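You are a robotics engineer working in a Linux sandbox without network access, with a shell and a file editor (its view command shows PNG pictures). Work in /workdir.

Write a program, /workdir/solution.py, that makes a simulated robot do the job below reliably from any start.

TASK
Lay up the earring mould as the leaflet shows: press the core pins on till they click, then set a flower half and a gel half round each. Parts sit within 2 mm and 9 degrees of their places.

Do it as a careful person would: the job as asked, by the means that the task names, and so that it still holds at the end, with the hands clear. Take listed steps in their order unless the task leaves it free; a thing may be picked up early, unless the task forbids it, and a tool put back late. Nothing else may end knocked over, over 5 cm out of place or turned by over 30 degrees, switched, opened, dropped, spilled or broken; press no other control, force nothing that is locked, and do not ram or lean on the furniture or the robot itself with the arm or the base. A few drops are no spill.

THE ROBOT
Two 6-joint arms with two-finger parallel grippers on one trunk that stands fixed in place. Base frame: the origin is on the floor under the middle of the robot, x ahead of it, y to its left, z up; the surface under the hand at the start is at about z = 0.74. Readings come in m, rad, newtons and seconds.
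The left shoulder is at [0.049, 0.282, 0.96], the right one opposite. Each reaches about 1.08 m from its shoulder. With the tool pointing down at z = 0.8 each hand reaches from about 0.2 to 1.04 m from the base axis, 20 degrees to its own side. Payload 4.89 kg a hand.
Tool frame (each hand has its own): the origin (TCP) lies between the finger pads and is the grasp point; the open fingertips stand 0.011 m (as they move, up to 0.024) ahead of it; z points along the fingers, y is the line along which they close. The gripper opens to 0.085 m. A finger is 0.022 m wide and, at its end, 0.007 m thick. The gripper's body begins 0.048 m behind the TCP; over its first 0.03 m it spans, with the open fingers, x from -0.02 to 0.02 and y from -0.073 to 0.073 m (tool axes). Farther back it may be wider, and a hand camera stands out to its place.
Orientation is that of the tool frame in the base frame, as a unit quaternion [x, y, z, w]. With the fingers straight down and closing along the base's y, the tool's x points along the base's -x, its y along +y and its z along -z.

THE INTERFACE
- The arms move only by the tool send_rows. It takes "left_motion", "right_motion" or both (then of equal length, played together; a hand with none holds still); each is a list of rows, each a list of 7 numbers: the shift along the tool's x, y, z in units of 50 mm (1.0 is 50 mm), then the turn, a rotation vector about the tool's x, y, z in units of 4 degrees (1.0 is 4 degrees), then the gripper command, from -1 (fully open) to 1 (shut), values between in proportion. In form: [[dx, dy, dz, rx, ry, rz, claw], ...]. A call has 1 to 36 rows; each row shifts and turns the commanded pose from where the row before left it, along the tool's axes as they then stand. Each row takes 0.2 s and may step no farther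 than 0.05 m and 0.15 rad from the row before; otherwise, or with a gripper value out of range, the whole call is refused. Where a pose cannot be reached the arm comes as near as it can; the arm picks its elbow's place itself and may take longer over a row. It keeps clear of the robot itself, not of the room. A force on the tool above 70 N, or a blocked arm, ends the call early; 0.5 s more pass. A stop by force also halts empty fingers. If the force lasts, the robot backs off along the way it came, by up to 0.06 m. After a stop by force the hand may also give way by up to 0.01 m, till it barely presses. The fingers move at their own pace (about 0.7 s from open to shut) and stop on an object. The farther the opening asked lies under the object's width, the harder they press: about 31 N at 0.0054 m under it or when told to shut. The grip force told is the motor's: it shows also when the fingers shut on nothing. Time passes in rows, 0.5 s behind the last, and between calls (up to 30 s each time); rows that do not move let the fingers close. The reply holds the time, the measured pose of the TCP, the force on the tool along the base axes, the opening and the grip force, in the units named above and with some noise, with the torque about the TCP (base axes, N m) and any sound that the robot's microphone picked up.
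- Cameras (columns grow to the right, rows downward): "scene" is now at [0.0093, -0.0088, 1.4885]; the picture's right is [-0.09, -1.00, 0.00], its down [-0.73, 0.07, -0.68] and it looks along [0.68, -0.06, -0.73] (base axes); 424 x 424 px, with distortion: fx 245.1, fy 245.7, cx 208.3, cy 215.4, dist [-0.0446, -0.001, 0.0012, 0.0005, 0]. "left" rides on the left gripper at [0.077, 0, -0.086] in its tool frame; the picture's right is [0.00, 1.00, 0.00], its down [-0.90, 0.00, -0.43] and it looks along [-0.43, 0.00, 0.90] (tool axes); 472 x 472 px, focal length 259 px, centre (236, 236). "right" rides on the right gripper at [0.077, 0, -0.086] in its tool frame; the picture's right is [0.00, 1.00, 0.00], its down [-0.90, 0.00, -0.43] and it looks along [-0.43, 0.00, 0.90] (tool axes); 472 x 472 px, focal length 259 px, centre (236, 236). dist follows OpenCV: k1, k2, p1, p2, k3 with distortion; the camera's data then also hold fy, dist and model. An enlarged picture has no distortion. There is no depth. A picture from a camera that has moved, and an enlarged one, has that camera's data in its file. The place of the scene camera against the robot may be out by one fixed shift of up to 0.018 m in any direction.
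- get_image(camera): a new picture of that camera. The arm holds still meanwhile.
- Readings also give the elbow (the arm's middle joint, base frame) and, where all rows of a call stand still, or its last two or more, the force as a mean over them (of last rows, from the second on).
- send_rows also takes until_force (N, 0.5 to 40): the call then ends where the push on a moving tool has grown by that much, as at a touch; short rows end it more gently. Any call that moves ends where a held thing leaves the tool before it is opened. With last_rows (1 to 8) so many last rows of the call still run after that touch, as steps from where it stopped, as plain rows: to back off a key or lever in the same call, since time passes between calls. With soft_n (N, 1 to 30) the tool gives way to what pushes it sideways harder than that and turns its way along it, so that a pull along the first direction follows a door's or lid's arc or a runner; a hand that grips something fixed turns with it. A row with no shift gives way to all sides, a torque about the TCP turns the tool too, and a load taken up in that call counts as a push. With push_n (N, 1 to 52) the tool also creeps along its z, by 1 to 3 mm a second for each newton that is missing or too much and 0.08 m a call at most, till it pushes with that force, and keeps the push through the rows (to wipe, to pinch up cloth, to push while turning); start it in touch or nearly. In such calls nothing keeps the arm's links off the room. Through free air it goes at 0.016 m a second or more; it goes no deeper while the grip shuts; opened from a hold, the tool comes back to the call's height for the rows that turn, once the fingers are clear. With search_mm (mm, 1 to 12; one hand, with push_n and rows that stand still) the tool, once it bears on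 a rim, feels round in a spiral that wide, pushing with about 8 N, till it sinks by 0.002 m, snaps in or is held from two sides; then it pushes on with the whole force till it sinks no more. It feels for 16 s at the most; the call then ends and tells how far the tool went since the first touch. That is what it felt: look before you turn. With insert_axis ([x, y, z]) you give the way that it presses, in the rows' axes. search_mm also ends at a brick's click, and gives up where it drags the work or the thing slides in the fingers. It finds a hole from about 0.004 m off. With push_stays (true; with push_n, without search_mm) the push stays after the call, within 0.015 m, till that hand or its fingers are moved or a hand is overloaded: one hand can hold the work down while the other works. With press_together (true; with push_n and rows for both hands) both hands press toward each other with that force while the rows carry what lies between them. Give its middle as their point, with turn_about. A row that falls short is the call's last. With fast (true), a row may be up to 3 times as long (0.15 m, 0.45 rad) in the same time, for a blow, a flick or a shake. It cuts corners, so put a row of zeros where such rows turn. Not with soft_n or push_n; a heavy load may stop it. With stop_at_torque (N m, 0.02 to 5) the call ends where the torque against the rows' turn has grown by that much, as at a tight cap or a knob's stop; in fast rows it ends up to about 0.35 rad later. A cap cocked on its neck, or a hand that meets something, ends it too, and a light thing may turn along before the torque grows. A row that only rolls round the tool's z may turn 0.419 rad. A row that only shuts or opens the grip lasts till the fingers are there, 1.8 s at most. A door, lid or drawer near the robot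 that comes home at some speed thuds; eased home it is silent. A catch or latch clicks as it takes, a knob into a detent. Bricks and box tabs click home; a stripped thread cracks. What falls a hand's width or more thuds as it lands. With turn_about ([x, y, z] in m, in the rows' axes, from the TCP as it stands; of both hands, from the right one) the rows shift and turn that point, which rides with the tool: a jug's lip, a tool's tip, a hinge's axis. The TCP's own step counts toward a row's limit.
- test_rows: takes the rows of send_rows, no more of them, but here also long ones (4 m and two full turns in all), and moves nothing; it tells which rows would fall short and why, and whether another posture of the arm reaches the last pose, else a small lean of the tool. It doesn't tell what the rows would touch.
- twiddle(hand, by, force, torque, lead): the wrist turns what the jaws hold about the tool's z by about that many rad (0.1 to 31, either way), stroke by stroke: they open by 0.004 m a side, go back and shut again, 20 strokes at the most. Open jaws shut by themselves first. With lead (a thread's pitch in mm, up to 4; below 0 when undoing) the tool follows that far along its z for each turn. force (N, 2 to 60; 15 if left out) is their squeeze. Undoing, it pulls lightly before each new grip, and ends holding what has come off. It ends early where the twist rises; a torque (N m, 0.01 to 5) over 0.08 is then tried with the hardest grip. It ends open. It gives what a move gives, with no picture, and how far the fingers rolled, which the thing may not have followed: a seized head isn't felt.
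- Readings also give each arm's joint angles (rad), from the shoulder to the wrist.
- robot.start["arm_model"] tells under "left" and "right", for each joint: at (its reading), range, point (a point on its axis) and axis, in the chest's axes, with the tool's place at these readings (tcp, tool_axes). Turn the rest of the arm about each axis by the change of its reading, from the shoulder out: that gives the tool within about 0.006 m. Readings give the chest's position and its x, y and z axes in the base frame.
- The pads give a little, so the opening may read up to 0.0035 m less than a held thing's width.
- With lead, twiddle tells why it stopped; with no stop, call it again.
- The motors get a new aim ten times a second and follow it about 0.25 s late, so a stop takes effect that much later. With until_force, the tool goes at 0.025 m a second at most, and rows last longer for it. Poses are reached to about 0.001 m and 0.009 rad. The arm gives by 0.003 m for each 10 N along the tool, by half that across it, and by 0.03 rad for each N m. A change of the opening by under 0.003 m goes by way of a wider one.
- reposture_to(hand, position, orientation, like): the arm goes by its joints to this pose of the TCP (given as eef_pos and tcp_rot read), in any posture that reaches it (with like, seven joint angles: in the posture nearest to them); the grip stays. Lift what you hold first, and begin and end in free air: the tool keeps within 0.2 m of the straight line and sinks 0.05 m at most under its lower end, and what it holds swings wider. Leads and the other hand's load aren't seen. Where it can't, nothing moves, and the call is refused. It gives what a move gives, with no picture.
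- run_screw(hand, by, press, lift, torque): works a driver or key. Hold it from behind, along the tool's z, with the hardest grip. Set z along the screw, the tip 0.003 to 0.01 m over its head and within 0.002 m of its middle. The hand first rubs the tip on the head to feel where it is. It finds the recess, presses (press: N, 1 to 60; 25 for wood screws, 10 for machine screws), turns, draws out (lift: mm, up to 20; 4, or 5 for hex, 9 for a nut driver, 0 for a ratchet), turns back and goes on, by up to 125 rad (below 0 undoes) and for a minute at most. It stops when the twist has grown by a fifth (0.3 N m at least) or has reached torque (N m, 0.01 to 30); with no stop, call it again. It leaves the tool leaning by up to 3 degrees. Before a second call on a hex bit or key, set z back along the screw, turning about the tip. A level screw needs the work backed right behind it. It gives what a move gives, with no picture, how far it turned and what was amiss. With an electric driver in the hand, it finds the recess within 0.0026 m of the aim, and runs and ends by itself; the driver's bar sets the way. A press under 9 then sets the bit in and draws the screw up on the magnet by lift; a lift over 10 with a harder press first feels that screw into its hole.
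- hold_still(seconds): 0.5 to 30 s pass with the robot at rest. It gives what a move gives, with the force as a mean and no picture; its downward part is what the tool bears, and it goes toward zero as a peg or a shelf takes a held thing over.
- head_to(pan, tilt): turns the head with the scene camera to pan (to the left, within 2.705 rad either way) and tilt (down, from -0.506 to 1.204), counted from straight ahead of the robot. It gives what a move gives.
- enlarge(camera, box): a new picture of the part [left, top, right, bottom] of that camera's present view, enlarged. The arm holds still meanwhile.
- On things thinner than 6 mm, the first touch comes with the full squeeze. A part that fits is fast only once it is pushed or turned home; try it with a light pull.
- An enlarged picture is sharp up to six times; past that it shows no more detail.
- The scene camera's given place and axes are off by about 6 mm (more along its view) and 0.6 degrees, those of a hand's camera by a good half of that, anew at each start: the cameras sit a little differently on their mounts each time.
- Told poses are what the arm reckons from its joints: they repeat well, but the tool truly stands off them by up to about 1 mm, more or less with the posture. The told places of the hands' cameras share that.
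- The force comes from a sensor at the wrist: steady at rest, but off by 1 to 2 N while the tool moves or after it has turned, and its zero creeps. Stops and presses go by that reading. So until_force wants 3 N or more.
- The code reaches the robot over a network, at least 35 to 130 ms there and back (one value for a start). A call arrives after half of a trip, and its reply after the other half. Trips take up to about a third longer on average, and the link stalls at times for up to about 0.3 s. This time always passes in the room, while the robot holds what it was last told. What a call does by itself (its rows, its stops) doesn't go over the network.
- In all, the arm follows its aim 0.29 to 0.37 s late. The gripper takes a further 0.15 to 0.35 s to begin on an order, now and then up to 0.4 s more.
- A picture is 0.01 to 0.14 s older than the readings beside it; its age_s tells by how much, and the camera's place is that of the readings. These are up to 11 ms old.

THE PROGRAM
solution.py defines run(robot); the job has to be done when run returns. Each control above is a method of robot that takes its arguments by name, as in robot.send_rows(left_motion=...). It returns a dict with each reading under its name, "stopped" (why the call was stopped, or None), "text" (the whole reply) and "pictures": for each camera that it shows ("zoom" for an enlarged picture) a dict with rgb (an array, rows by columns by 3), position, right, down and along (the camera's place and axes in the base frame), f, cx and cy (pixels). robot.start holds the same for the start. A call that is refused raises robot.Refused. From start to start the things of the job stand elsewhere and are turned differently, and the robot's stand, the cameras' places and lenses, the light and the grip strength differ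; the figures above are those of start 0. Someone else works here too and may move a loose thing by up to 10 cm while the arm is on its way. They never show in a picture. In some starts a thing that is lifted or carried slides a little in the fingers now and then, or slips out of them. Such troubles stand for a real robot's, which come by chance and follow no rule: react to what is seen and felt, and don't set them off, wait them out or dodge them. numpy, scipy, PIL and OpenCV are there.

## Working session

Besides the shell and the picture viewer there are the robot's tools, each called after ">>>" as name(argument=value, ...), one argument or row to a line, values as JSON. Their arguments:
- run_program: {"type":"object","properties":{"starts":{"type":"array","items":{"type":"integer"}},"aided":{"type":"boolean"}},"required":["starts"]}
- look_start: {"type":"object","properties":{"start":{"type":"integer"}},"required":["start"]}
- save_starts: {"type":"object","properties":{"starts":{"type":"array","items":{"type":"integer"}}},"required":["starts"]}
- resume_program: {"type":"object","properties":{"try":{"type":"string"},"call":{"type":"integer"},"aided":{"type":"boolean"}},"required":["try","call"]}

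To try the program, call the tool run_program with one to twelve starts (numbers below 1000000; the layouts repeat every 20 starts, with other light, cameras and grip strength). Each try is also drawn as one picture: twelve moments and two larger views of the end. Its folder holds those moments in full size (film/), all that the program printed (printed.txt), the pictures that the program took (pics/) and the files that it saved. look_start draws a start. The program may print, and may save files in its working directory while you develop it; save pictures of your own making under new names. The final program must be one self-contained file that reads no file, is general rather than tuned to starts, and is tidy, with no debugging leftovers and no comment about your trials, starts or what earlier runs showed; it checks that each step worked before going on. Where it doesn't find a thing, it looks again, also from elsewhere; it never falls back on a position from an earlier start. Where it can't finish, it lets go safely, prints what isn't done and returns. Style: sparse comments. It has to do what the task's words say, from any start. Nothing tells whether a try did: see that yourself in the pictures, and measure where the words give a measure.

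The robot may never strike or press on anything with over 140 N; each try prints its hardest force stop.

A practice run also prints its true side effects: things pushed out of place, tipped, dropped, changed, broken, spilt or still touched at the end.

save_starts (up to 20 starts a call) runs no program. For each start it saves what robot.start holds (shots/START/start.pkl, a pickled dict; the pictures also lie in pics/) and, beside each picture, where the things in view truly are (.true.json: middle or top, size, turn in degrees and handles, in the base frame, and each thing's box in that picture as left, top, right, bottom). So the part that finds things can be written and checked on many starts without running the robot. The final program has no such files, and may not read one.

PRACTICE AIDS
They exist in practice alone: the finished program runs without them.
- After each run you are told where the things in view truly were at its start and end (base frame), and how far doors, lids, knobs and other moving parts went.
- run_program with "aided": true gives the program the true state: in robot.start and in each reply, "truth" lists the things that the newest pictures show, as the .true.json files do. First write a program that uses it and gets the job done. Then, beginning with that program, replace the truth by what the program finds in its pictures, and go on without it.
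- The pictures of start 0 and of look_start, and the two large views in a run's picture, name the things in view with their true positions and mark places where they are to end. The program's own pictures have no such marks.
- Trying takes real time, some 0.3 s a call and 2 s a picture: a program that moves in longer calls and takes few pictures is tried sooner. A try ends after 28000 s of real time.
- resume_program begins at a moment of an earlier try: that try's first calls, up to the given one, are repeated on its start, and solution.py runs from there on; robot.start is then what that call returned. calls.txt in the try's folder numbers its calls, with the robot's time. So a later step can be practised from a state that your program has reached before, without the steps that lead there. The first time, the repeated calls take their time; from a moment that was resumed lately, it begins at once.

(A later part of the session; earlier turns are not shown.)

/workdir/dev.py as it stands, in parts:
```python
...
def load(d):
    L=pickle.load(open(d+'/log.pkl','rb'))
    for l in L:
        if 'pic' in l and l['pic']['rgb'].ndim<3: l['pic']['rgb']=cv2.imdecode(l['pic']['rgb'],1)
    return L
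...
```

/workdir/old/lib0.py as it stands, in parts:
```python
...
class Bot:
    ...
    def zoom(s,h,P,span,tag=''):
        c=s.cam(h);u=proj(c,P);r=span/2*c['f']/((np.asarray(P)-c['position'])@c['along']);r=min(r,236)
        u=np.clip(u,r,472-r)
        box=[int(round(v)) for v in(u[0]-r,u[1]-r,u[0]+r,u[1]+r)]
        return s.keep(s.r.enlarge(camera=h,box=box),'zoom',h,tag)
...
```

>>> run_program(
  starts=[140,241,342,443,544,645,746,847,948,1049],
)

```text
start 140: the program ran to its end; ended at 634 s after 474 calls; force stops 0; side effects: none; picture: runs/033_start140/film.png
truly, at the start (base frame, m): flower half middle [0.495, 0.08, 0.763], turned -90.0 degrees; beige gel half middle [0.563, -0.272, 0.763], turned -90.0 degrees; flower half middle [0.495, 0.01, 0.763], turned -90.0 degrees; beige gel half middle [0.563, -0.342, 0.763], turned -90.0 degrees; flower half middle [0.563, 0.08, 0.763], turned -90.0 degrees; pink gel half middle [0.631, -0.272, 0.763], turned -90.0 degrees; flower half middle [0.563, 0.01, 0.763], turned -90.0 degrees; pink gel half middle [0.631, -0.342, 0.763], turned -90.0 degrees; flower half middle [0.631, 0.08, 0.763], turned -90.0 degrees; green gel half middle [0.495, -0.272, 0.763], turned -90.0 degrees; flower half middle [0.631, 0.01, 0.763], turned -90.0 degrees; green gel half middle [0.495, -0.342, 0.763], turned -90.0 degrees; core pin middle [0.678, -0.2, 0.763], turned -50.0 degrees; core pin middle [0.6, -0.04, 0.763], turned 101.0 degrees; core pin middle [0.434, -0.165, 0.751], turned -41.0 degrees; core pin middle [0.476, -0.033, 0.763], turned 163.0 degrees
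truly, at the end (base frame, m): flower half middle [0.508, -0.107, 0.762], turned -91.0 degrees; beige gel half middle [0.508, -0.089, 0.762], turned -90.0 degrees; flower half middle [0.508, -0.143, 0.762], turned 91.0 degrees; beige gel half middle [0.508, -0.161, 0.762], turned 91.0 degrees; flower half middle [0.559, -0.107, 0.762], turned -89.0 degrees; pink gel half middle [0.56, -0.089, 0.762], turned -89.0 degrees; flower half middle [0.56, -0.143, 0.762], turned 89.0 degrees; pink gel half middle [0.559, -0.161, 0.762], turned 88.0 degrees; flower half middle [0.612, -0.106, 0.762], turned -90.0 degrees; green gel half middle [0.612, -0.089, 0.762], turned -90.0 degrees; flower half middle [0.612, -0.143, 0.762], turned 89.0 degrees; green gel half middle [0.612, -0.161, 0.762], turned 89.0 degrees; core pin middle [0.612, -0.096, 0.771], turned 116.0 degrees; core pin middle [0.612, -0.153, 0.771], turned -52.0 degrees; core pin middle [0.56, -0.096, 0.771], turned 100.0 degrees; core pin middle [0.508, -0.153, 0.771], turned -40.0 degrees
The mould is laid up.

start 241: the program ran to its end; ended at 747 s after 534 calls; force stops 0; side effects: none; picture: runs/033_start241/film.png
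truly, at the start (base frame, m): flower half middle [0.645, 0.13, 0.763], turned -90.0 degrees; beige gel half middle [0.713, -0.222, 0.763], turned -90.0 degrees; flower half middle [0.645, 0.06, 0.763], turned -90.0 degrees; beige gel half middle [0.713, -0.292, 0.763], turned -90.0 degrees; flower half middle [0.713, 0.13, 0.763], turned -90.0 degrees; pink gel half middle [0.781, -0.222, 0.763], turned -90.0 degrees; flower half middle [0.713, 0.06, 0.763], turned -90.0 degrees; pink gel half middle [0.781, -0.292, 0.763], turned -90.0 degrees; flower half middle [0.781, 0.13, 0.763], turned -90.0 degrees; green gel half middle [0.645, -0.222, 0.763], turned -90.0 degrees; flower half middle [0.781, 0.06, 0.763], turned -90.0 degrees; green gel half middle [0.645, -0.292, 0.763], turned -90.0 degrees; core pin middle [0.864, 0.049, 0.763], turned -80.0 degrees; core pin middle [0.605, -0.406, 0.763], turned -59.0 degrees; core pin middle [0.874, 0.164, 0.763], turned 124.0 degrees; core pin middle [0.835, -0.409, 0.763], turned -57.0 degrees
truly, at the end (base frame, m): flower half middle [0.658, -0.057, 0.762], turned -89.0 degrees; beige gel half middle [0.657, -0.039, 0.762], turned -89.0 degrees; flower half middle [0.762, -0.093, 0.762], turned 89.0 degrees; beige gel half middle [0.657, -0.111, 0.762], turned 88.0 degrees; flower half middle [0.709, -0.056, 0.762], turned -90.0 degrees; pink gel half middle [0.71, -0.039, 0.762], turned -90.0 degrees; flower half middle [0.658, -0.093, 0.762], turned 88.0 degrees; pink gel half middle [0.71, -0.111, 0.762], turned 88.0 degrees; flower half middle [0.762, -0.056, 0.762], turned -89.0 degrees; green gel half middle [0.762, -0.111, 0.762], turned 89.0 degrees; flower half middle [0.71, -0.093, 0.762], turned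 88.0 degrees; green gel half middle [0.762, -0.039, 0.762], turned -89.0 degrees; core pin middle [0.762, -0.046, 0.771], turned -80.0 degrees; core pin middle [0.658, -0.104, 0.771], turned -59.0 degrees; core pin middle [0.71, -0.047, 0.771], turned 124.0 degrees; core pin middle [0.762, -0.103, 0.771], turned -57.0 degrees
Trying again: the green part slipped out of the fingers.
The mould is laid up.

start 342: the program ran to its end; ended at 665 s after 503 calls; force stops 0; side effects: none; picture: runs/033_start342/film.png
truly, at the start (base frame, m): flower half middle [0.545, 0.03, 0.763], turned -90.0 degrees; beige gel half middle [0.613, -0.322, 0.763], turned -90.0 degrees; flower half middle [0.545, -0.04, 0.763], turned -90.0 degrees; beige gel half middle [0.613, -0.392, 0.763], turned -90.0 degrees; flower half middle [0.613, 0.03, 0.763], turned -90.0 degrees; pink gel half middle [0.681, -0.322, 0.763], turned -90.0 degrees; flower half middle [0.613, -0.04, 0.763], turned -90.0 degrees; pink gel half middle [0.681, -0.392, 0.763], turned -90.0 degrees; flower half middle [0.681, 0.03, 0.763], turned -90.0 degrees; green gel half middle [0.545, -0.322, 0.763], turned -90.0 degrees; flower half middle [0.681, -0.04, 0.763], turned -90.0 degrees; green gel half middle [0.545, -0.392, 0.763], turned -90.0 degrees; core pin middle [0.7, 0.213, 0.751], turned -67.0 degrees; core pin middle [0.734, -0.39, 0.763], turned -137.0 degrees; core pin middle [0.652, 0.191, 0.751], turned -91.0 degrees; core pin middle [0.515, -0.469, 0.763], turned 15.0 degrees
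truly, at the end (base frame, m): flower half middle [0.558, -0.157, 0.762], turned -90.0 degrees; beige gel half middle [0.558, -0.139, 0.762], turned -89.0 degrees; flower half middle [0.558, -0.194, 0.762], turned 89.0 degrees; beige gel half middle [0.558, -0.211, 0.762], turned 89.0 degrees; flower half middle [0.609, -0.157, 0.762], turned -92.0 degrees; pink gel half middle [0.61, -0.139, 0.762], turned -92.0 degrees; flower half middle [0.609, -0.194, 0.762], turned 91.0 degrees; pink gel half middle [0.61, -0.211, 0.762], turned 90.0 degrees; flower half middle [0.661, -0.157, 0.762], turned -92.0 degrees; green gel half middle [0.662, -0.139, 0.762], turned -92.0 degrees; flower half middle [0.662, -0.193, 0.762], turned 90.0 degrees; green gel half middle [0.662, -0.211, 0.762], turned 89.0 degrees; core pin middle [0.662, -0.147, 0.771], turned -157.0 degrees; core pin middle [0.662, -0.204, 0.771], turned -137.0 degrees; core pin middle [0.61, -0.147, 0.771], turned 178.0 degrees; core pin middle [0.61, -0.204, 0.771], turned 14.0 degrees
The mould is laid up.

start 443: the program ran to its end; ended at 634 s after 477 calls; force stops 0; side effects: none; picture: runs/033_start443/film.png
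truly, at the start (base frame, m): flower half middle [0.545, 0.08, 0.763], turned -90.0 degrees; beige gel half middle [0.613, -0.272, 0.763], turned -90.0 degrees; flower half middle [0.545, 0.01, 0.763], turned -90.0 degrees; beige gel half middle [0.613, -0.342, 0.763], turned -90.0 degrees; flower half middle [0.613, 0.08, 0.763], turned -90.0 degrees; pink gel half middle [0.681, -0.272, 0.763], turned -90.0 degrees; flower half middle [0.613, 0.01, 0.763], turned -90.0 degrees; pink gel half middle [0.681, -0.342, 0.763], turned -90.0 degrees; flower half middle [0.681, 0.08, 0.763], turned -90.0 degrees; green gel half middle [0.545, -0.272, 0.763], turned -90.0 degrees; flower half middle [0.681, 0.01, 0.763], turned -90.0 degrees; green gel half middle [0.545, -0.342, 0.763], turned -90.0 degrees; core pin middle [0.486, 0.113, 0.751], turned 147.0 degrees; core pin middle [0.769, -0.254, 0.763], turned -153.0 degrees; core pin middle [0.761, -0.127, 0.763], turned -72.0 degrees; core pin middle [0.519, -0.315, 0.763], turned 137.0 degrees
truly, at the end (base frame, m): flower half middle [0.557, -0.107, 0.762], turned -92.0 degrees; beige gel half middle [0.558, -0.089, 0.762], turned -90.0 degrees; flower half middle [0.558, -0.144, 0.762], turned 91.0 degrees; beige gel half middle [0.558, -0.161, 0.762], turned 91.0 degrees; flower half middle [0.61, -0.107, 0.762], turned -88.0 degrees; pink gel half middle [0.61, -0.089, 0.762], turned -88.0 degrees; flower half middle [0.609, -0.144, 0.762], turned 91.0 degrees; pink gel half middle [0.61, -0.161, 0.762], turned 91.0 degrees; flower half middle [0.661, -0.107, 0.762], turned -88.0 degrees; green gel half middle [0.661, -0.089, 0.762], turned -88.0 degrees; flower half middle [0.661, -0.144, 0.762],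 turned 90.0 degrees; green gel half middle [0.661, -0.162, 0.762], turned 90.0 degrees; core pin middle [0.558, -0.097, 0.771], turned 147.0 degrees; core pin middle [0.662, -0.154, 0.771], turned -152.0 degrees; core pin middle [0.662, -0.097, 0.771], turned -73.0 degrees; core pin middle [0.558, -0.154, 0.771], turned 138.0 degrees
The mould is laid up.

start 544: the program ran to its end; ended at 643 s after 469 calls; force stops 0; side effects: none; picture: runs/033_start544/film.png
truly, at the start (base frame, m): flower half middle [0.495, 0.03, 0.763], turned -90.0 degrees; beige gel half middle [0.563, -0.322, 0.763], turned -90.0 degrees; flower half middle [0.495, -0.04, 0.763], turned -90.0 degrees; beige gel half middle [0.563, -0.392, 0.763], turned -90.0 degrees; flower half middle [0.563, 0.03, 0.763], turned -90.0 degrees; pink gel half middle [0.631, -0.322, 0.763], turned -90.0 degrees; flower half middle [0.563, -0.04, 0.763], turned -90.0 degrees; pink gel half middle [0.631, -0.392, 0.763], turned -90.0 degrees; flower half middle [0.631, 0.03, 0.763], turned -90.0 degrees; green gel half middle [0.495, -0.322, 0.763], turned -90.0 degrees; flower half middle [0.631, -0.04, 0.763], turned -90.0 degrees; green gel half middle [0.495, -0.392, 0.763], turned -90.0 degrees; core pin middle [0.712, 0.106, 0.763], turned -176.0 degrees; core pin middle [0.681, -0.35, 0.763], turned 144.0 degrees; core pin middle [0.669, 0.017, 0.763], turned -92.0 degrees; core pin middle [0.455, -0.39, 0.763], turned -132.0 degrees
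truly, at the end (base frame, m): flower half middle [0.508, -0.156, 0.762], turned -92.0 degrees; beige gel half middle [0.508, -0.139, 0.762], turned -92.0 degrees; flower half middle [0.508, -0.193, 0.762], turned 89.0 degrees; beige gel half middle [0.507, -0.211, 0.762], turned 88.0 degrees; flower half middle [0.56, -0.157, 0.762], turned -89.0 degrees; pink gel half middle [0.559, -0.139, 0.762], turned -89.0 degrees; flower half middle [0.559, -0.193, 0.762], turned 91.0 degrees; pink gel half middle [0.56, -0.211, 0.762], turned 90.0 degrees; flower half middle [0.612, -0.157, 0.762], turned -90.0 degrees; green gel half middle [0.612, -0.139, 0.762], turned -89.0 degrees; flower half middle [0.611, -0.193, 0.762], turned 91.0 degrees; green gel half middle [0.612, -0.211, 0.762], turned 91.0 degrees; core pin middle [0.612, -0.147, 0.771], turned -175.0 degrees; core pin middle [0.612, -0.204, 0.771], turned 144.0 degrees; core pin middle [0.56, -0.146, 0.771], turned -93.0 degrees; core pin middle [0.56, -0.203, 0.771], turned -129.0 degrees
The mould is laid up.

start 645: the program ran to its end; ended at 772 s after 572 calls; force stops 0; side effects: none; picture: runs/033_start645/film.png
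truly, at the start (base frame, m): flower half middle [0.495, 0.13, 0.763], turned -90.0 degrees; beige gel half middle [0.563, -0.222, 0.763], turned -90.0 degrees; flower half middle [0.495, 0.06, 0.763], turned -90.0 degrees; beige gel half middle [0.563, -0.292, 0.763], turned -90.0 degrees; flower half middle [0.563, 0.13, 0.763], turned -90.0 degrees; pink gel half middle [0.631, -0.222, 0.763], turned -90.0 degrees; flower half middle [0.563, 0.06, 0.763], turned -90.0 degrees; pink gel half middle [0.631, -0.292, 0.763], turned -90.0 degrees; flower half middle [0.631, 0.13, 0.763], turned -90.0 degrees; green gel half middle [0.495, -0.222, 0.763], turned -90.0 degrees; flower half middle [0.631, 0.06, 0.763], turned -90.0 degrees; green gel half middle [0.495, -0.292, 0.763], turned -90.0 degrees; core pin middle [0.429, -0.116, 0.745], turned 93.0 degrees; core pin middle [0.407, -0.229, 0.751], turned -166.0 degrees; core pin middle [0.653, 0.241, 0.763], turned -70.0 degrees; core pin middle [0.535, -0.346, 0.763], turned 100.0 degrees
truly, at the end (base frame, m): flower half middle [0.508, -0.057, 0.762], turned -90.0 degrees; beige gel half middle [0.507, -0.039, 0.762], turned -89.0 degrees; flower half middle [0.507, -0.093, 0.762], turned 89.0 degrees; beige gel half middle [0.507, -0.111, 0.762], turned 88.0 degrees; flower half middle [0.559, -0.057, 0.762], turned -90.0 degrees; pink gel half middle [0.56, -0.039, 0.762], turned -89.0 degrees; flower half middle [0.559, -0.094, 0.762], turned 91.0 degrees; pink gel half middle [0.56, -0.111, 0.762], turned 91.0 degrees; flower half middle [0.611, -0.057, 0.762], turned -91.0 degrees; green gel half middle [0.612, -0.039, 0.762], turned -91.0 degrees; flower half middle [0.612, -0.094, 0.762],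 turned 89.0 degrees; green gel half middle [0.611, -0.111, 0.762], turned 89.0 degrees; core pin middle [0.559, -0.047, 0.771], turned -10.0 degrees; core pin middle [0.559, -0.104, 0.771], turned -168.0 degrees; core pin middle [0.611, -0.047, 0.771], turned -70.0 degrees; core pin middle [0.611, -0.104, 0.771], turned 101.0 degrees
Trying again: the pin part slipped out of the fingers.
The mould is laid up.

start 746: the program ran to its end; ended at 676 s after 493 calls; force stops 0; side effects: none; picture: runs/033_start746/film.png
truly, at the start (base frame, m): flower half middle [0.545, 0.08, 0.763], turned -90.0 degrees; beige gel half middle [0.613, -0.272, 0.763], turned -90.0 degrees; flower half middle [0.545, 0.01, 0.763], turned -90.0 degrees; beige gel half middle [0.613, -0.342, 0.763], turned -90.0 degrees; flower half middle [0.613, 0.08, 0.763], turned -90.0 degrees; pink gel half middle [0.681, -0.272, 0.763], turned -90.0 degrees; flower half middle [0.613, 0.01, 0.763], turned -90.0 degrees; pink gel half middle [0.681, -0.342, 0.763], turned -90.0 degrees; flower half middle [0.681, 0.08, 0.763], turned -90.0 degrees; green gel half middle [0.545, -0.272, 0.763], turned -90.0 degrees; flower half middle [0.681, 0.01, 0.763], turned -90.0 degrees; green gel half middle [0.545, -0.342, 0.763], turned -90.0 degrees; core pin middle [0.506, 0.192, 0.763], turned -122.0 degrees; core pin middle [0.496, -0.134, 0.763], turned -59.0 degrees; core pin middle [0.744, 0.243, 0.751], turned 22.0 degrees; core pin middle [0.489, -0.189, 0.751], turned -49.0 degrees
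truly, at the end (base frame, m): flower half middle [0.558, -0.106, 0.762], turned -91.0 degrees; beige gel half middle [0.558, -0.088, 0.762], turned -91.0 degrees; flower half middle [0.558, -0.143, 0.762], turned 89.0 degrees; beige gel half middle [0.558, -0.16, 0.762], turned 89.0 degrees; flower half middle [0.61, -0.106, 0.762], turned -90.0 degrees; pink gel half middle [0.61, -0.088, 0.762], turned -89.0 degrees; flower half middle [0.61, -0.143, 0.762], turned 90.0 degrees; pink gel half middle [0.61, -0.161, 0.762], turned 90.0 degrees; flower half middle [0.662, -0.106, 0.762], turned -89.0 degrees; green gel half middle [0.662, -0.088, 0.762], turned -89.0 degrees; flower half middle [0.662, -0.143, 0.762], turned 89.0 degrees; green gel half middle [0.662, -0.161, 0.762], turned 89.0 degrees; core pin middle [0.558, -0.096, 0.771], turned -123.0 degrees; core pin middle [0.61, -0.153, 0.771], turned -59.0 degrees; core pin middle [0.662, -0.096, 0.771], turned -53.0 degrees; core pin middle [0.558, -0.153, 0.771], turned -50.0 degrees
The mould is laid up.

start 847: the program ran to its end; ended at 682 s after 503 calls; force stops 0; side effects: none; picture: runs/033_start847/film.png
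truly, at the start (base frame, m): flower half middle [0.595, -0.02, 0.763], turned -90.0 degrees; beige gel half middle [0.663, -0.372, 0.763], turned -90.0 degrees; flower half middle [0.595, -0.09, 0.763], turned -90.0 degrees; beige gel half middle [0.663, -0.442, 0.763], turned -90.0 degrees; flower half middle [0.663, -0.02, 0.763], turned -90.0 degrees; pink gel half middle [0.731, -0.372, 0.763], turned -90.0 degrees; flower half middle [0.663, -0.09, 0.763], turned -90.0 degrees; pink gel half middle [0.731, -0.442, 0.763], turned -90.0 degrees; flower half middle [0.731, -0.02, 0.763], turned -90.0 degrees; green gel half middle [0.595, -0.372, 0.763], turned -90.0 degrees; flower half middle [0.731, -0.09, 0.763], turned -90.0 degrees; green gel half middle [0.595, -0.442, 0.763], turned -90.0 degrees; core pin middle [0.751, 0.16, 0.751], turned 140.0 degrees; core pin middle [0.614, -0.399, 0.763], turned 94.0 degrees; core pin middle [0.768, -0.099, 0.763], turned 102.0 degrees; core pin middle [0.742, -0.547, 0.763], turned -75.0 degrees
truly, at the end (base frame, m): flower half middle [0.607, -0.206, 0.762], turned -91.0 degrees; beige gel half middle [0.608, -0.189, 0.762], turned -92.0 degrees; flower half middle [0.608, -0.243, 0.762], turned 91.0 degrees; beige gel half middle [0.608, -0.261, 0.762], turned 91.0 degrees; flower half middle [0.66, -0.207, 0.762], turned -90.0 degrees; pink gel half middle [0.66, -0.189, 0.762], turned -91.0 degrees; flower half middle [0.659, -0.243, 0.762], turned 91.0 degrees; pink gel half middle [0.66, -0.261, 0.762], turned 92.0 degrees; flower half middle [0.711, -0.206, 0.762], turned -92.0 degrees; green gel half middle [0.712, -0.189, 0.762], turned -92.0 degrees; flower half middle [0.711, -0.243, 0.762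], turned 91.0 degrees; green gel half middle [0.712, -0.261, 0.762], turned 91.0 degrees; core pin middle [0.608, -0.196, 0.771], turned 52.0 degrees; core pin middle [0.66, -0.253, 0.771], turned 140.0 degrees; core pin middle [0.712, -0.196, 0.771], turned 103.0 degrees; core pin middle [0.712, -0.253, 0.771], turned -75.0 degrees
The mould is laid up.

start 948: the program ran to its end; ended at 652 s after 466 calls; force stops 0; side effects: none; picture: runs/033_start948/film.png
truly, at the start (base frame, m): flower half middle [0.495, 0.03, 0.763], turned -90.0 degrees; beige gel half middle [0.563, -0.322, 0.763], turned -90.0 degrees; flower half middle [0.495, -0.04, 0.763], turned -90.0 degrees; beige gel half middle [0.563, -0.392, 0.763], turned -90.0 degrees; flower half middle [0.563, 0.03, 0.763], turned -90.0 degrees; pink gel half middle [0.631, -0.322, 0.763], turned -90.0 degrees; flower half middle [0.563, -0.04, 0.763], turned -90.0 degrees; pink gel half middle [0.631, -0.392, 0.763], turned -90.0 degrees; flower half middle [0.631, 0.03, 0.763], turned -90.0 degrees; green gel half middle [0.495, -0.322, 0.763], turned -90.0 degrees; flower half middle [0.631, -0.04, 0.763], turned -90.0 degrees; green gel half middle [0.495, -0.392, 0.763], turned -90.0 degrees; core pin middle [0.729, 0.078, 0.763], turned 129.0 degrees; core pin middle [0.615, -0.365, 0.763], turned -102.0 degrees; core pin middle [0.398, -0.376, 0.751], turned 173.0 degrees; core pin middle [0.534, 0.111, 0.763], turned -126.0 degrees
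truly, at the end (base frame, m): flower half middle [0.507, -0.156, 0.762], turned -93.0 degrees; beige gel half middle [0.508, -0.138, 0.762], turned -94.0 degrees; flower half middle [0.508, -0.193, 0.762], turned 89.0 degrees; beige gel half middle [0.508, -0.21, 0.762], turned 89.0 degrees; flower half middle [0.56, -0.156, 0.762], turned -90.0 degrees; pink gel half middle [0.56, -0.138, 0.762], turned -90.0 degrees; flower half middle [0.56, -0.193, 0.762], turned 87.0 degrees; pink gel half middle [0.559, -0.21, 0.762], turned 88.0 degrees; flower half middle [0.611, -0.156, 0.762], turned -90.0 degrees; green gel half middle [0.612, -0.138, 0.762], turned -90.0 degrees; flower half middle [0.612, -0.193, 0.762], turned 89.0 degrees; green gel half middle [0.612, -0.21, 0.762], turned 89.0 degrees; core pin middle [0.612, -0.146, 0.771], turned 128.0 degrees; core pin middle [0.612, -0.203, 0.771], turned -102.0 degrees; core pin middle [0.508, -0.146, 0.771], turned -159.0 degrees; core pin middle [0.56, -0.203, 0.771], turned 172.0 degrees
The mould is laid up.

start 1049: the program ran to its end; ended at 685 s after 525 calls; force stops 0; side effects: none; picture: runs/033_start1049/film.png
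truly, at the start (base frame, m): flower half middle [0.495, 0.03, 0.763], turned -90.0 degrees; beige gel half middle [0.563, -0.322, 0.763], turned -90.0 degrees; flower half middle [0.495, -0.04, 0.763], turned -90.0 degrees; beige gel half middle [0.563, -0.392, 0.763], turned -90.0 degrees; flower half middle [0.563, 0.03, 0.763], turned -90.0 degrees; pink gel half middle [0.631, -0.322, 0.763], turned -90.0 degrees; flower half middle [0.563, -0.04, 0.763], turned -90.0 degrees; pink gel half middle [0.631, -0.392, 0.763], turned -90.0 degrees; flower half middle [0.631, 0.03, 0.763], turned -90.0 degrees; green gel half middle [0.495, -0.322, 0.763], turned -90.0 degrees; flower half middle [0.631, -0.04, 0.763], turned -90.0 degrees; green gel half middle [0.495, -0.392, 0.763], turned -90.0 degrees; core pin middle [0.635, -0.075, 0.763], turned 13.0 degrees; core pin middle [0.42, -0.288, 0.751], turned 142.0 degrees; core pin middle [0.678, -0.008, 0.763], turned -56.0 degrees; core pin middle [0.614, -0.273, 0.763], turned 78.0 degrees
truly, at the end (base frame, m): flower half middle [0.508, -0.157, 0.762], turned -91.0 degrees; beige gel half middle [0.508, -0.139, 0.762], turned -92.0 degrees; flower half middle [0.508, -0.194, 0.762], turned 91.0 degrees; beige gel half middle [0.508, -0.211, 0.762], turned 91.0 degrees; flower half middle [0.561, -0.157, 0.762], turned -90.0 degrees; pink gel half middle [0.56, -0.139, 0.762], turned -91.0 degrees; flower half middle [0.56, -0.194, 0.762], turned 90.0 degrees; pink gel half middle [0.56, -0.212, 0.762], turned 91.0 degrees; flower half middle [0.612, -0.157, 0.762], turned -91.0 degrees; green gel half middle [0.612, -0.14, 0.762], turned -91.0 degrees; flower half middle [0.612, -0.194, 0.762],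 turned 91.0 degrees; green gel half middle [0.612, -0.212, 0.762], turned 92.0 degrees; core pin middle [0.508, -0.147, 0.771], turned 12.0 degrees; core pin middle [0.508, -0.204, 0.771], turned 142.0 degrees; core pin middle [0.56, -0.147, 0.771], turned -57.0 degrees; core pin middle [0.56, -0.204, 0.771], turned 78.0 degrees
Trying again: the pink part does not sit in its place.
The mould is laid up.
```

```bash
cd /workdir && ls runs/033_start140 runs/033_start140/pics | tail -12; ls runs/033_start140/pics | wc -l; cat runs/033_start140/pics/$(ls runs/033_start140/pics | grep json | tail -1) | head -c 600
```

```text
487_zoom.json
487_zoom.png
495_zoom.json
495_zoom.png
496_zoom.json
496_zoom.png
510_zoom.json
510_zoom.png
514_zoom.json
514_zoom.png
521_zoom.json
521_zoom.png
178
{"position": [0.5598, -0.2388, 0.9112], "right": [-1.0, -0.0037, 0.0034], "down": [-0.0018, 0.9047, 0.4259], "along": [-0.0047, 0.4259, -0.9047], "f": 478.6, "cx": 236.9, "cy": 249.9, "age_s": 0.049}
```

>>> run_program(
  starts=[1150,1251,1352,1453,1554,1655,1756,1857,1958,2059],
)

```text
start 1150: the program ran to its end; ended at 651 s after 486 calls; force stops 0; side effects: none; picture: runs/034_start1150/film.png
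truly, at the start (base frame, m): flower half middle [0.495, -0.02, 0.763], turned -90.0 degrees; beige gel half middle [0.563, -0.372, 0.763], turned -90.0 degrees; flower half middle [0.495, -0.09, 0.763], turned -90.0 degrees; beige gel half middle [0.563, -0.442, 0.763], turned -90.0 degrees; flower half middle [0.563, -0.02, 0.763], turned -90.0 degrees; pink gel half middle [0.631, -0.372, 0.763], turned -90.0 degrees; flower half middle [0.563, -0.09, 0.763], turned -90.0 degrees; pink gel half middle [0.631, -0.442, 0.763], turned -90.0 degrees; flower half middle [0.631, -0.02, 0.763], turned -90.0 degrees; green gel half middle [0.495, -0.372, 0.763], turned -90.0 degrees; flower half middle [0.631, -0.09, 0.763], turned -90.0 degrees; green gel half middle [0.495, -0.442, 0.763], turned -90.0 degrees; core pin middle [0.534, 0.019, 0.763], turned 55.0 degrees; core pin middle [0.7, -0.395, 0.763], turned 97.0 degrees; core pin middle [0.584, 0.034, 0.763], turned 16.0 degrees; core pin middle [0.646, -0.615, 0.751], turned -21.0 degrees
truly, at the end (base frame, m): flower half middle [0.508, -0.206, 0.762], turned -89.0 degrees; beige gel half middle [0.508, -0.188, 0.762], turned -90.0 degrees; flower half middle [0.508, -0.243, 0.762], turned 88.0 degrees; beige gel half middle [0.507, -0.26, 0.762], turned 88.0 degrees; flower half middle [0.559, -0.206, 0.762], turned -92.0 degrees; pink gel half middle [0.56, -0.188, 0.762], turned -92.0 degrees; flower half middle [0.56, -0.243, 0.762], turned 88.0 degrees; pink gel half middle [0.559, -0.261, 0.762], turned 87.0 degrees; flower half middle [0.612, -0.206, 0.762], turned -91.0 degrees; green gel half middle [0.612, -0.188, 0.762], turned -92.0 degrees; flower half middle [0.612, -0.243, 0.762],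 turned 90.0 degrees; green gel half middle [0.612, -0.26, 0.762], turned 90.0 degrees; core pin middle [0.508, -0.196, 0.771], turned 55.0 degrees; core pin middle [0.612, -0.196, 0.771], turned 99.0 degrees; core pin middle [0.56, -0.196, 0.771], turned -32.0 degrees; core pin middle [0.612, -0.253, 0.771], turned 69.0 degrees
Trying again: the pin part slipped out of the fingers.
The mould is laid up.

start 1251: the program ran to its end; ended at 806 s after 553 calls; force stops 0; side effects: none; picture: runs/034_start1251/film.png
truly, at the start (base frame, m): flower half middle [0.645, 0.13, 0.763], turned -90.0 degrees; beige gel half middle [0.713, -0.222, 0.763], turned -90.0 degrees; flower half middle [0.645, 0.06, 0.763], turned -90.0 degrees; beige gel half middle [0.713, -0.292, 0.763], turned -90.0 degrees; flower half middle [0.713, 0.13, 0.763], turned -90.0 degrees; pink gel half middle [0.781, -0.222, 0.763], turned -90.0 degrees; flower half middle [0.713, 0.06, 0.763], turned -90.0 degrees; pink gel half middle [0.781, -0.292, 0.763], turned -90.0 degrees; flower half middle [0.781, 0.13, 0.763], turned -90.0 degrees; green gel half middle [0.645, -0.222, 0.763], turned -90.0 degrees; flower half middle [0.781, 0.06, 0.763], turned -90.0 degrees; green gel half middle [0.645, -0.292, 0.763], turned -90.0 degrees; core pin middle [0.58, 0.054, 0.745], turned -90.0 degrees; core pin middle [0.588, -0.078, 0.751], turned 128.0 degrees; core pin middle [0.55, 0.154, 0.751], turned 35.0 degrees; core pin middle [0.636, -0.255, 0.763], turned 48.0 degrees
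truly, at the end (base frame, m): flower half middle [0.658, -0.056, 0.762], turned -90.0 degrees; beige gel half middle [0.658, -0.038, 0.762], turned -91.0 degrees; flower half middle [0.762, -0.093, 0.762], turned 89.0 degrees; beige gel half middle [0.658, -0.11, 0.762], turned 91.0 degrees; flower half middle [0.71, -0.056, 0.762], turned -91.0 degrees; pink gel half middle [0.71, -0.038, 0.762], turned -90.0 degrees; flower half middle [0.658, -0.093, 0.762], turned 91.0 degrees; pink gel half middle [0.71, -0.11, 0.762], turned 90.0 degrees; flower half middle [0.762, -0.056, 0.762], turned -90.0 degrees; green gel half middle [0.762, -0.038, 0.762], turned -89.0 degrees; flower half middle [0.71, -0.093, 0.762], turned 91.0 degrees; green gel half middle [0.761, -0.11, 0.762], turned 89.0 degrees; core pin middle [0.762, -0.103, 0.771], turned 12.0 degrees; core pin middle [0.71, -0.046, 0.771], turned 128.0 degrees; core pin middle [0.658, -0.046, 0.771], turned 35.0 degrees; core pin middle [0.71, -0.103, 0.771], turned 50.0 degrees
The mould is laid up.

start 1352: the program ran to its end; ended at 751 s after 527 calls; force stops 0; side effects: none; picture: runs/034_start1352/film.png
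truly, at the start (base frame, m): flower half middle [0.545, 0.08, 0.763], turned -90.0 degrees; beige gel half middle [0.613, -0.272, 0.763], turned -90.0 degrees; flower half middle [0.545, 0.01, 0.763], turned -90.0 degrees; beige gel half middle [0.613, -0.342, 0.763], turned -90.0 degrees; flower half middle [0.613, 0.08, 0.763], turned -90.0 degrees; pink gel half middle [0.681, -0.272, 0.763], turned -90.0 degrees; flower half middle [0.613, 0.01, 0.763], turned -90.0 degrees; pink gel half middle [0.681, -0.342, 0.763], turned -90.0 degrees; flower half middle [0.681, 0.08, 0.763], turned -90.0 degrees; green gel half middle [0.545, -0.272, 0.763], turned -90.0 degrees; flower half middle [0.681, 0.01, 0.763], turned -90.0 degrees; green gel half middle [0.545, -0.342, 0.763], turned -90.0 degrees; core pin middle [0.778, -0.044, 0.763], turned 134.0 degrees; core pin middle [0.64, -0.437, 0.763], turned -62.0 degrees; core pin middle [0.554, 0.263, 0.751], turned 0.0 degrees; core pin middle [0.498, -0.441, 0.763], turned -58.0 degrees
truly, at the end (base frame, m): flower half middle [0.558, -0.107, 0.762], turned -89.0 degrees; beige gel half middle [0.558, -0.089, 0.762], turned -89.0 degrees; flower half middle [0.558, -0.144, 0.762], turned 89.0 degrees; beige gel half middle [0.558, -0.162, 0.762], turned 90.0 degrees; flower half middle [0.61, -0.107, 0.762], turned -90.0 degrees; pink gel half middle [0.61, -0.089, 0.762], turned -90.0 degrees; flower half middle [0.61, -0.143, 0.762], turned 90.0 degrees; pink gel half middle [0.61, -0.162, 0.762], turned 94.0 degrees; flower half middle [0.661, -0.107, 0.762], turned -92.0 degrees; green gel half middle [0.662, -0.09, 0.762], turned -92.0 degrees; flower half middle [0.662, -0.144, 0.762], turned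 90.0 degrees; green gel half middle [0.662, -0.161, 0.762], turned 90.0 degrees; core pin middle [0.662, -0.154, 0.771], turned 133.0 degrees; core pin middle [0.558, -0.154, 0.771], turned -62.0 degrees; core pin middle [0.558, -0.097, 0.771], turned -90.0 degrees; core pin middle [0.61, -0.097, 0.771], turned -57.0 degrees
Trying again: the fingers did not close on the flower part.
The mould is laid up.

start 1453: the program ran to its end; ended at 866 s after 586 calls; force stops 0; side effects: none; picture: runs/034_start1453/film.png
truly, at the start (base frame, m): flower half middle [0.595, 0.03, 0.763], turned -90.0 degrees; beige gel half middle [0.663, -0.322, 0.763], turned -90.0 degrees; flower half middle [0.595, -0.04, 0.763], turned -90.0 degrees; beige gel half middle [0.663, -0.392, 0.763], turned -90.0 degrees; flower half middle [0.663, 0.03, 0.763], turned -90.0 degrees; pink gel half middle [0.731, -0.322, 0.763], turned -90.0 degrees; flower half middle [0.663, -0.04, 0.763], turned -90.0 degrees; pink gel half middle [0.731, -0.392, 0.763], turned -90.0 degrees; flower half middle [0.731, 0.03, 0.763], turned -90.0 degrees; green gel half middle [0.595, -0.322, 0.763], turned -90.0 degrees; flower half middle [0.731, -0.04, 0.763], turned -90.0 degrees; green gel half middle [0.595, -0.392, 0.763], turned -90.0 degrees; core pin middle [0.629, 0.064, 0.763], turned 36.0 degrees; core pin middle [0.826, -0.391, 0.763], turned -106.0 degrees; core pin middle [0.804, -0.137, 0.763], turned -117.0 degrees; core pin middle [0.53, -0.422, 0.745], turned 90.0 degrees
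truly, at the end (base frame, m): flower half middle [0.608, -0.157, 0.762], turned -93.0 degrees; beige gel half middle [0.608, -0.139, 0.762], turned -92.0 degrees; flower half middle [0.608, -0.194, 0.762], turned 88.0 degrees; beige gel half middle [0.607, -0.211, 0.762], turned 88.0 degrees; flower half middle [0.66, -0.157, 0.762], turned -89.0 degrees; pink gel half middle [0.659, -0.139, 0.762], turned -89.0 degrees; flower half middle [0.659, -0.193, 0.762], turned 91.0 degrees; pink gel half middle [0.66, -0.211, 0.762], turned 91.0 degrees; flower half middle [0.712, -0.157, 0.762], turned -89.0 degrees; green gel half middle [0.711, -0.139, 0.762], turned -90.0 degrees; flower half middle [0.712, -0.194, 0.762], turned 89.0 degrees; green gel half middle [0.712, -0.211, 0.762], turned 89.0 degrees; core pin middle [0.608, -0.147, 0.771], turned 36.0 degrees; core pin middle [0.712, -0.204, 0.771], turned -105.0 degrees; core pin middle [0.712, -0.147, 0.771], turned -118.0 degrees; core pin middle [0.608, -0.204, 0.771], turned -10.0 degrees
The mould is laid up.

start 1554: the program ran to its end; ended at 622 s after 478 calls; force stops 0; side effects: none; picture: runs/034_start1554/film.png
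truly, at the start (base frame, m): flower half middle [0.545, 0.13, 0.763], turned -90.0 degrees; beige gel half middle [0.613, -0.222, 0.763], turned -90.0 degrees; flower half middle [0.545, 0.06, 0.763], turned -90.0 degrees; beige gel half middle [0.613, -0.292, 0.763], turned -90.0 degrees; flower half middle [0.613, 0.13, 0.763], turned -90.0 degrees; pink gel half middle [0.681, -0.222, 0.763], turned -90.0 degrees; flower half middle [0.613, 0.06, 0.763], turned -90.0 degrees; pink gel half middle [0.681, -0.292, 0.763], turned -90.0 degrees; flower half middle [0.681, 0.13, 0.763], turned -90.0 degrees; green gel half middle [0.545, -0.222, 0.763], turned -90.0 degrees; flower half middle [0.681, 0.06, 0.763], turned -90.0 degrees; green gel half middle [0.545, -0.292, 0.763], turned -90.0 degrees; core pin middle [0.499, 0.256, 0.763], turned 150.0 degrees; core pin middle [0.647, -0.319, 0.763], turned 29.0 degrees; core pin middle [0.502, 0.094, 0.763], turned 123.0 degrees; core pin middle [0.721, -0.149, 0.763], turned -153.0 degrees
truly, at the end (base frame, m): flower half middle [0.557, -0.056, 0.762], turned -91.0 degrees; beige gel half middle [0.558, -0.038, 0.762], turned -91.0 degrees; flower half middle [0.558, -0.093, 0.762], turned 91.0 degrees; beige gel half middle [0.558, -0.11, 0.762], turned 91.0 degrees; flower half middle [0.61, -0.056, 0.762], turned -91.0 degrees; pink gel half middle [0.61, -0.038, 0.762], turned -91.0 degrees; flower half middle [0.61, -0.093, 0.762], turned 89.0 degrees; pink gel half middle [0.61, -0.11, 0.762], turned 89.0 degrees; flower half middle [0.662, -0.056, 0.762], turned -89.0 degrees; green gel half middle [0.661, -0.039, 0.762], turned -89.0 degrees; flower half middle [0.662, -0.093, 0.762], turned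 88.0 degrees; green gel half middle [0.661, -0.11, 0.762], turned 88.0 degrees; core pin middle [0.61, -0.046, 0.771], turned 150.0 degrees; core pin middle [0.662, -0.103, 0.771], turned 30.0 degrees; core pin middle [0.558, -0.103, 0.771], turned 123.0 degrees; core pin middle [0.61, -0.103, 0.771], turned -151.0 degrees
The mould is laid up.

start 1655: the program ran to its end; ended at 750 s after 528 calls; force stops 0; side effects: none; picture: runs/034_start1655/film.png
truly, at the start (base frame, m): flower half middle [0.545, 0.08, 0.763], turned -90.0 degrees; beige gel half middle [0.613, -0.272, 0.763], turned -90.0 degrees; flower half middle [0.545, 0.01, 0.763], turned -90.0 degrees; beige gel half middle [0.613, -0.342, 0.763], turned -90.0 degrees; flower half middle [0.613, 0.08, 0.763], turned -90.0 degrees; pink gel half middle [0.681, -0.272, 0.763], turned -90.0 degrees; flower half middle [0.613, 0.01, 0.763], turned -90.0 degrees; pink gel half middle [0.681, -0.342, 0.763], turned -90.0 degrees; flower half middle [0.681, 0.08, 0.763], turned -90.0 degrees; green gel half middle [0.545, -0.272, 0.763], turned -90.0 degrees; flower half middle [0.681, 0.01, 0.763], turned -90.0 degrees; green gel half middle [0.545, -0.342, 0.763], turned -90.0 degrees; core pin middle [0.465, -0.096, 0.751], turned 9.0 degrees; core pin middle [0.685, -0.24, 0.763], turned 3.0 degrees; core pin middle [0.587, 0.232, 0.751], turned 146.0 degrees; core pin middle [0.769, -0.179, 0.763], turned -3.0 degrees
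truly, at the end (base frame, m): flower half middle [0.558, -0.106, 0.762], turned -92.0 degrees; beige gel half middle [0.558, -0.088, 0.762], turned -91.0 degrees; flower half middle [0.558, -0.143, 0.762], turned 90.0 degrees; beige gel half middle [0.558, -0.16, 0.762], turned 90.0 degrees; flower half middle [0.61, -0.106, 0.762], turned -91.0 degrees; pink gel half middle [0.61, -0.089, 0.762], turned -91.0 degrees; flower half middle [0.61, -0.143, 0.762], turned 90.0 degrees; pink gel half middle [0.61, -0.16, 0.762], turned 91.0 degrees; flower half middle [0.662, -0.106, 0.762], turned -90.0 degrees; green gel half middle [0.662, -0.088, 0.762], turned -91.0 degrees; flower half middle [0.662, -0.143, 0.762], turned 91.0 degrees; green gel half middle [0.662, -0.16, 0.762], turned 91.0 degrees; core pin middle [0.558, -0.153, 0.771], turned 9.0 degrees; core pin middle [0.61, -0.096, 0.771], turned 4.0 degrees; core pin middle [0.558, -0.096, 0.771], turned 83.0 degrees; core pin middle [0.61, -0.153, 0.771], turned -5.0 degrees
Trying again: the pink part does not sit in its place.
The mould is laid up.

start 1756: the program ran to its end; ended at 665 s after 494 calls; force stops 0; side effects: none; picture: runs/034_start1756/film.png
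truly, at the start (base frame, m): flower half middle [0.595, 0.08, 0.763], turned -90.0 degrees; beige gel half middle [0.663, -0.272, 0.763], turned -90.0 degrees; flower half middle [0.595, 0.01, 0.763], turned -90.0 degrees; beige gel half middle [0.663, -0.342, 0.763], turned -90.0 degrees; flower half middle [0.663, 0.08, 0.763], turned -90.0 degrees; pink gel half middle [0.731, -0.272, 0.763], turned -90.0 degrees; flower half middle [0.663, 0.01, 0.763], turned -90.0 degrees; pink gel half middle [0.731, -0.342, 0.763], turned -90.0 degrees; flower half middle [0.731, 0.08, 0.763], turned -90.0 degrees; green gel half middle [0.595, -0.272, 0.763], turned -90.0 degrees; flower half middle [0.731, 0.01, 0.763], turned -90.0 degrees; green gel half middle [0.595, -0.342, 0.763], turned -90.0 degrees; core pin middle [0.674, 0.181, 0.763], turned 78.0 degrees; core pin middle [0.777, -0.382, 0.763], turned -113.0 degrees; core pin middle [0.807, -0.06, 0.763], turned -144.0 degrees; core pin middle [0.538, -0.446, 0.751], turned -93.0 degrees
truly, at the end (base frame, m): flower half middle [0.608, -0.106, 0.762], turned -90.0 degrees; beige gel half middle [0.608, -0.088, 0.762], turned -90.0 degrees; flower half middle [0.608, -0.143, 0.762], turned 90.0 degrees; beige gel half middle [0.608, -0.16, 0.762], turned 90.0 degrees; flower half middle [0.66, -0.106, 0.762], turned -92.0 degrees; pink gel half middle [0.66, -0.088, 0.762], turned -92.0 degrees; flower half middle [0.66, -0.143, 0.762], turned 90.0 degrees; pink gel half middle [0.66, -0.161, 0.762], turned 91.0 degrees; flower half middle [0.712, -0.106, 0.762], turned -90.0 degrees; green gel half middle [0.712, -0.089, 0.762], turned -90.0 degrees; flower half middle [0.712, -0.143, 0.762], turned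 91.0 degrees; green gel half middle [0.712, -0.161, 0.762], turned 92.0 degrees; core pin middle [0.66, -0.096, 0.771], turned 78.0 degrees; core pin middle [0.712, -0.153, 0.771], turned -114.0 degrees; core pin middle [0.66, -0.153, 0.771], turned -144.0 degrees; core pin middle [0.608, -0.153, 0.771], turned -95.0 degrees
The mould is laid up.

start 1857: the program ran to its end; ended at 810 s after 573 calls; force stops 0; side effects: none; picture: runs/034_start1857/film.png
truly, at the start (base frame, m): flower half middle [0.645, 0.03, 0.763], turned -90.0 degrees; beige gel half middle [0.713, -0.322, 0.763], turned -90.0 degrees; flower half middle [0.645, -0.04, 0.763], turned -90.0 degrees; beige gel half middle [0.713, -0.392, 0.763], turned -90.0 degrees; flower half middle [0.713, 0.03, 0.763], turned -90.0 degrees; pink gel half middle [0.781, -0.322, 0.763], turned -90.0 degrees; flower half middle [0.713, -0.04, 0.763], turned -90.0 degrees; pink gel half middle [0.781, -0.392, 0.763], turned -90.0 degrees; flower half middle [0.781, 0.03, 0.763], turned -90.0 degrees; green gel half middle [0.645, -0.322, 0.763], turned -90.0 degrees; flower half middle [0.781, -0.04, 0.763], turned -90.0 degrees; green gel half middle [0.645, -0.392, 0.763], turned -90.0 degrees; core pin middle [0.729, 0.094, 0.763], turned -45.0 degrees; core pin middle [0.806, -0.432, 0.763], turned -89.0 degrees; core pin middle [0.834, -0.085, 0.763], turned -83.0 degrees; core pin middle [0.778, -0.557, 0.751], turned -135.0 degrees
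truly, at the end (base frame, m): flower half middle [0.659, -0.157, 0.762], turned -91.0 degrees; beige gel half middle [0.659, -0.139, 0.762], turned -92.0 degrees; flower half middle [0.658, -0.193, 0.762], turned 88.0 degrees; beige gel half middle [0.658, -0.211, 0.762], turned 88.0 degrees; flower half middle [0.71, -0.157, 0.762], turned -91.0 degrees; pink gel half middle [0.711, -0.139, 0.762], turned -90.0 degrees; flower half middle [0.71, -0.194, 0.762], turned 90.0 degrees; pink gel half middle [0.71, -0.211, 0.762], turned 90.0 degrees; flower half middle [0.763, -0.157, 0.762], turned -91.0 degrees; green gel half middle [0.762, -0.139, 0.762], turned -90.0 degrees; flower half middle [0.762, -0.194, 0.762], turned 89.0 degrees; green gel half middle [0.762, -0.211, 0.762], turned 89.0 degrees; core pin middle [0.711, -0.147, 0.771], turned -52.0 degrees; core pin middle [0.658, -0.203, 0.771], turned -89.0 degrees; core pin middle [0.763, -0.147, 0.771], turned -83.0 degrees; core pin middle [0.762, -0.204, 0.771], turned -45.0 degrees
Trying again: the flower part slipped out of the fingers.
Trying again: the fingers did not close on the flower part.
Trying again: the fingers did not close on the flower part.
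The mould is laid up.

start 1958: the program ran to its end; ended at 685 s after 479 calls; force stops 0; side effects: none; picture: runs/034_start1958/film.png
truly, at the start (base frame, m): flower half middle [0.495, -0.02, 0.763], turned -90.0 degrees; beige gel half middle [0.563, -0.372, 0.763], turned -90.0 degrees; flower half middle [0.495, -0.09, 0.763], turned -90.0 degrees; beige gel half middle [0.563, -0.442, 0.763], turned -90.0 degrees; flower half middle [0.563, -0.02, 0.763], turned -90.0 degrees; pink gel half middle [0.631, -0.372, 0.763], turned -90.0 degrees; flower half middle [0.563, -0.09, 0.763], turned -90.0 degrees; pink gel half middle [0.631, -0.442, 0.763], turned -90.0 degrees; flower half middle [0.631, -0.02, 0.763], turned -90.0 degrees; green gel half middle [0.495, -0.372, 0.763], turned -90.0 degrees; flower half middle [0.631, -0.09, 0.763], turned -90.0 degrees; green gel half middle [0.495, -0.442, 0.763], turned -90.0 degrees; core pin middle [0.553, 0.142, 0.751], turned -86.0 degrees; core pin middle [0.657, -0.327, 0.763], turned -59.0 degrees; core pin middle [0.606, 0.119, 0.763], turned -84.0 degrees; core pin middle [0.458, 0.116, 0.763], turned -92.0 degrees
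truly, at the end (base frame, m): flower half middle [0.508, -0.206, 0.762], turned -89.0 degrees; beige gel half middle [0.508, -0.189, 0.762], turned -90.0 degrees; flower half middle [0.507, -0.243, 0.762], turned 92.0 degrees; beige gel half middle [0.508, -0.261, 0.762], turned 92.0 degrees; flower half middle [0.559, -0.206, 0.762], turned -93.0 degrees; pink gel half middle [0.56, -0.189, 0.762], turned -92.0 degrees; flower half middle [0.56, -0.243, 0.762], turned 89.0 degrees; pink gel half middle [0.56, -0.261, 0.762], turned 89.0 degrees; flower half middle [0.612, -0.206, 0.762], turned -90.0 degrees; green gel half middle [0.612, -0.189, 0.762], turned -89.0 degrees; flower half middle [0.612, -0.243, 0.762], turned 90.0 degrees; green gel half middle [0.612, -0.261, 0.762], turned 90.0 degrees; core pin middle [0.56, -0.196, 0.771], turned -162.0 degrees; core pin middle [0.612, -0.253, 0.771], turned -59.0 degrees; core pin middle [0.612, -0.196, 0.771], turned -83.0 degrees; core pin middle [0.56, -0.253, 0.771], turned -121.0 degrees
The mould is laid up.

start 2059: the program ran to its end; ended at 795 s after 534 calls; force stops 0; side effects: none; picture: runs/034_start2059/film.png
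truly, at the start (base frame, m): flower half middle [0.495, 0.08, 0.763], turned -90.0 degrees; beige gel half middle [0.563, -0.272, 0.763], turned -90.0 degrees; flower half middle [0.495, 0.01, 0.763], turned -90.0 degrees; beige gel half middle [0.563, -0.342, 0.763], turned -90.0 degrees; flower half middle [0.563, 0.08, 0.763], turned -90.0 degrees; pink gel half middle [0.631, -0.272, 0.763], turned -90.0 degrees; flower half middle [0.563, 0.01, 0.763], turned -90.0 degrees; pink gel half middle [0.631, -0.342, 0.763], turned -90.0 degrees; flower half middle [0.631, 0.08, 0.763], turned -90.0 degrees; green gel half middle [0.495, -0.272, 0.763], turned -90.0 degrees; flower half middle [0.631, 0.01, 0.763], turned -90.0 degrees; green gel half middle [0.495, -0.342, 0.763], turned -90.0 degrees; core pin middle [0.421, -0.088, 0.751], turned 130.0 degrees; core pin middle [0.691, -0.221, 0.763], turned 149.0 degrees; core pin middle [0.685, 0.012, 0.763], turned 120.0 degrees; core pin middle [0.537, -0.443, 0.763], turned 119.0 degrees
truly, at the end (base frame, m): flower half middle [0.507, -0.107, 0.762], turned -91.0 degrees; beige gel half middle [0.508, -0.089, 0.762], turned -90.0 degrees; flower half middle [0.507, -0.144, 0.762], turned 92.0 degrees; beige gel half middle [0.508, -0.161, 0.762], turned 92.0 degrees; flower half middle [0.559, -0.107, 0.762], turned -90.0 degrees; pink gel half middle [0.56, -0.089, 0.762], turned -90.0 degrees; flower half middle [0.56, -0.144, 0.762], turned 90.0 degrees; pink gel half middle [0.56, -0.161, 0.762], turned 90.0 degrees; flower half middle [0.611, -0.107, 0.762], turned -92.0 degrees; green gel half middle [0.612, -0.089, 0.762], turned -92.0 degrees; flower half middle [0.612, -0.144, 0.762],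 turned 88.0 degrees; green gel half middle [0.611, -0.162, 0.762], turned 88.0 degrees; core pin middle [0.508, -0.097, 0.771], turned 128.0 degrees; core pin middle [0.612, -0.154, 0.771], turned 148.0 degrees; core pin middle [0.56, -0.097, 0.771], turned 121.0 degrees; core pin middle [0.56, -0.154, 0.771], turned 119.0 degrees
The mould is laid up.
```

```bash
cd /workdir && cat > t22.py <<'EOF'
import glob,json,sys,cv2,numpy as np
ims=[]
for d in sum((sorted(glob.glob(g)) for g in sys.argv[1:]),[]):
    for j in sorted(glob.glob(d+'/pics/*zoom.json'),key=lambda p:int(p.split('/')[-1].split('_')[0]))[::-1]:
        c=json.load(open(j))
        if 0.925<c['position'][2]<0.95: break
    im=cv2.resize(cv2.imread(j[:-4]+'png'),(300,300),interpolation=cv2.INTER_AREA); cv2.putText(im,d.split('start')[-1],(3,16),0,.6,(0,255,0),2); ims.append(im)
ims+=[ims[0]*0]*(-len(ims)%5)
cv2.imwrite('m.png',np.vstack([np.hstack(ims[i:i+5]) for i in range(0,len(ims),5)]))
EOF
python t22.py 'runs/033*' 'runs/034*'
```

```text
(no output)
```

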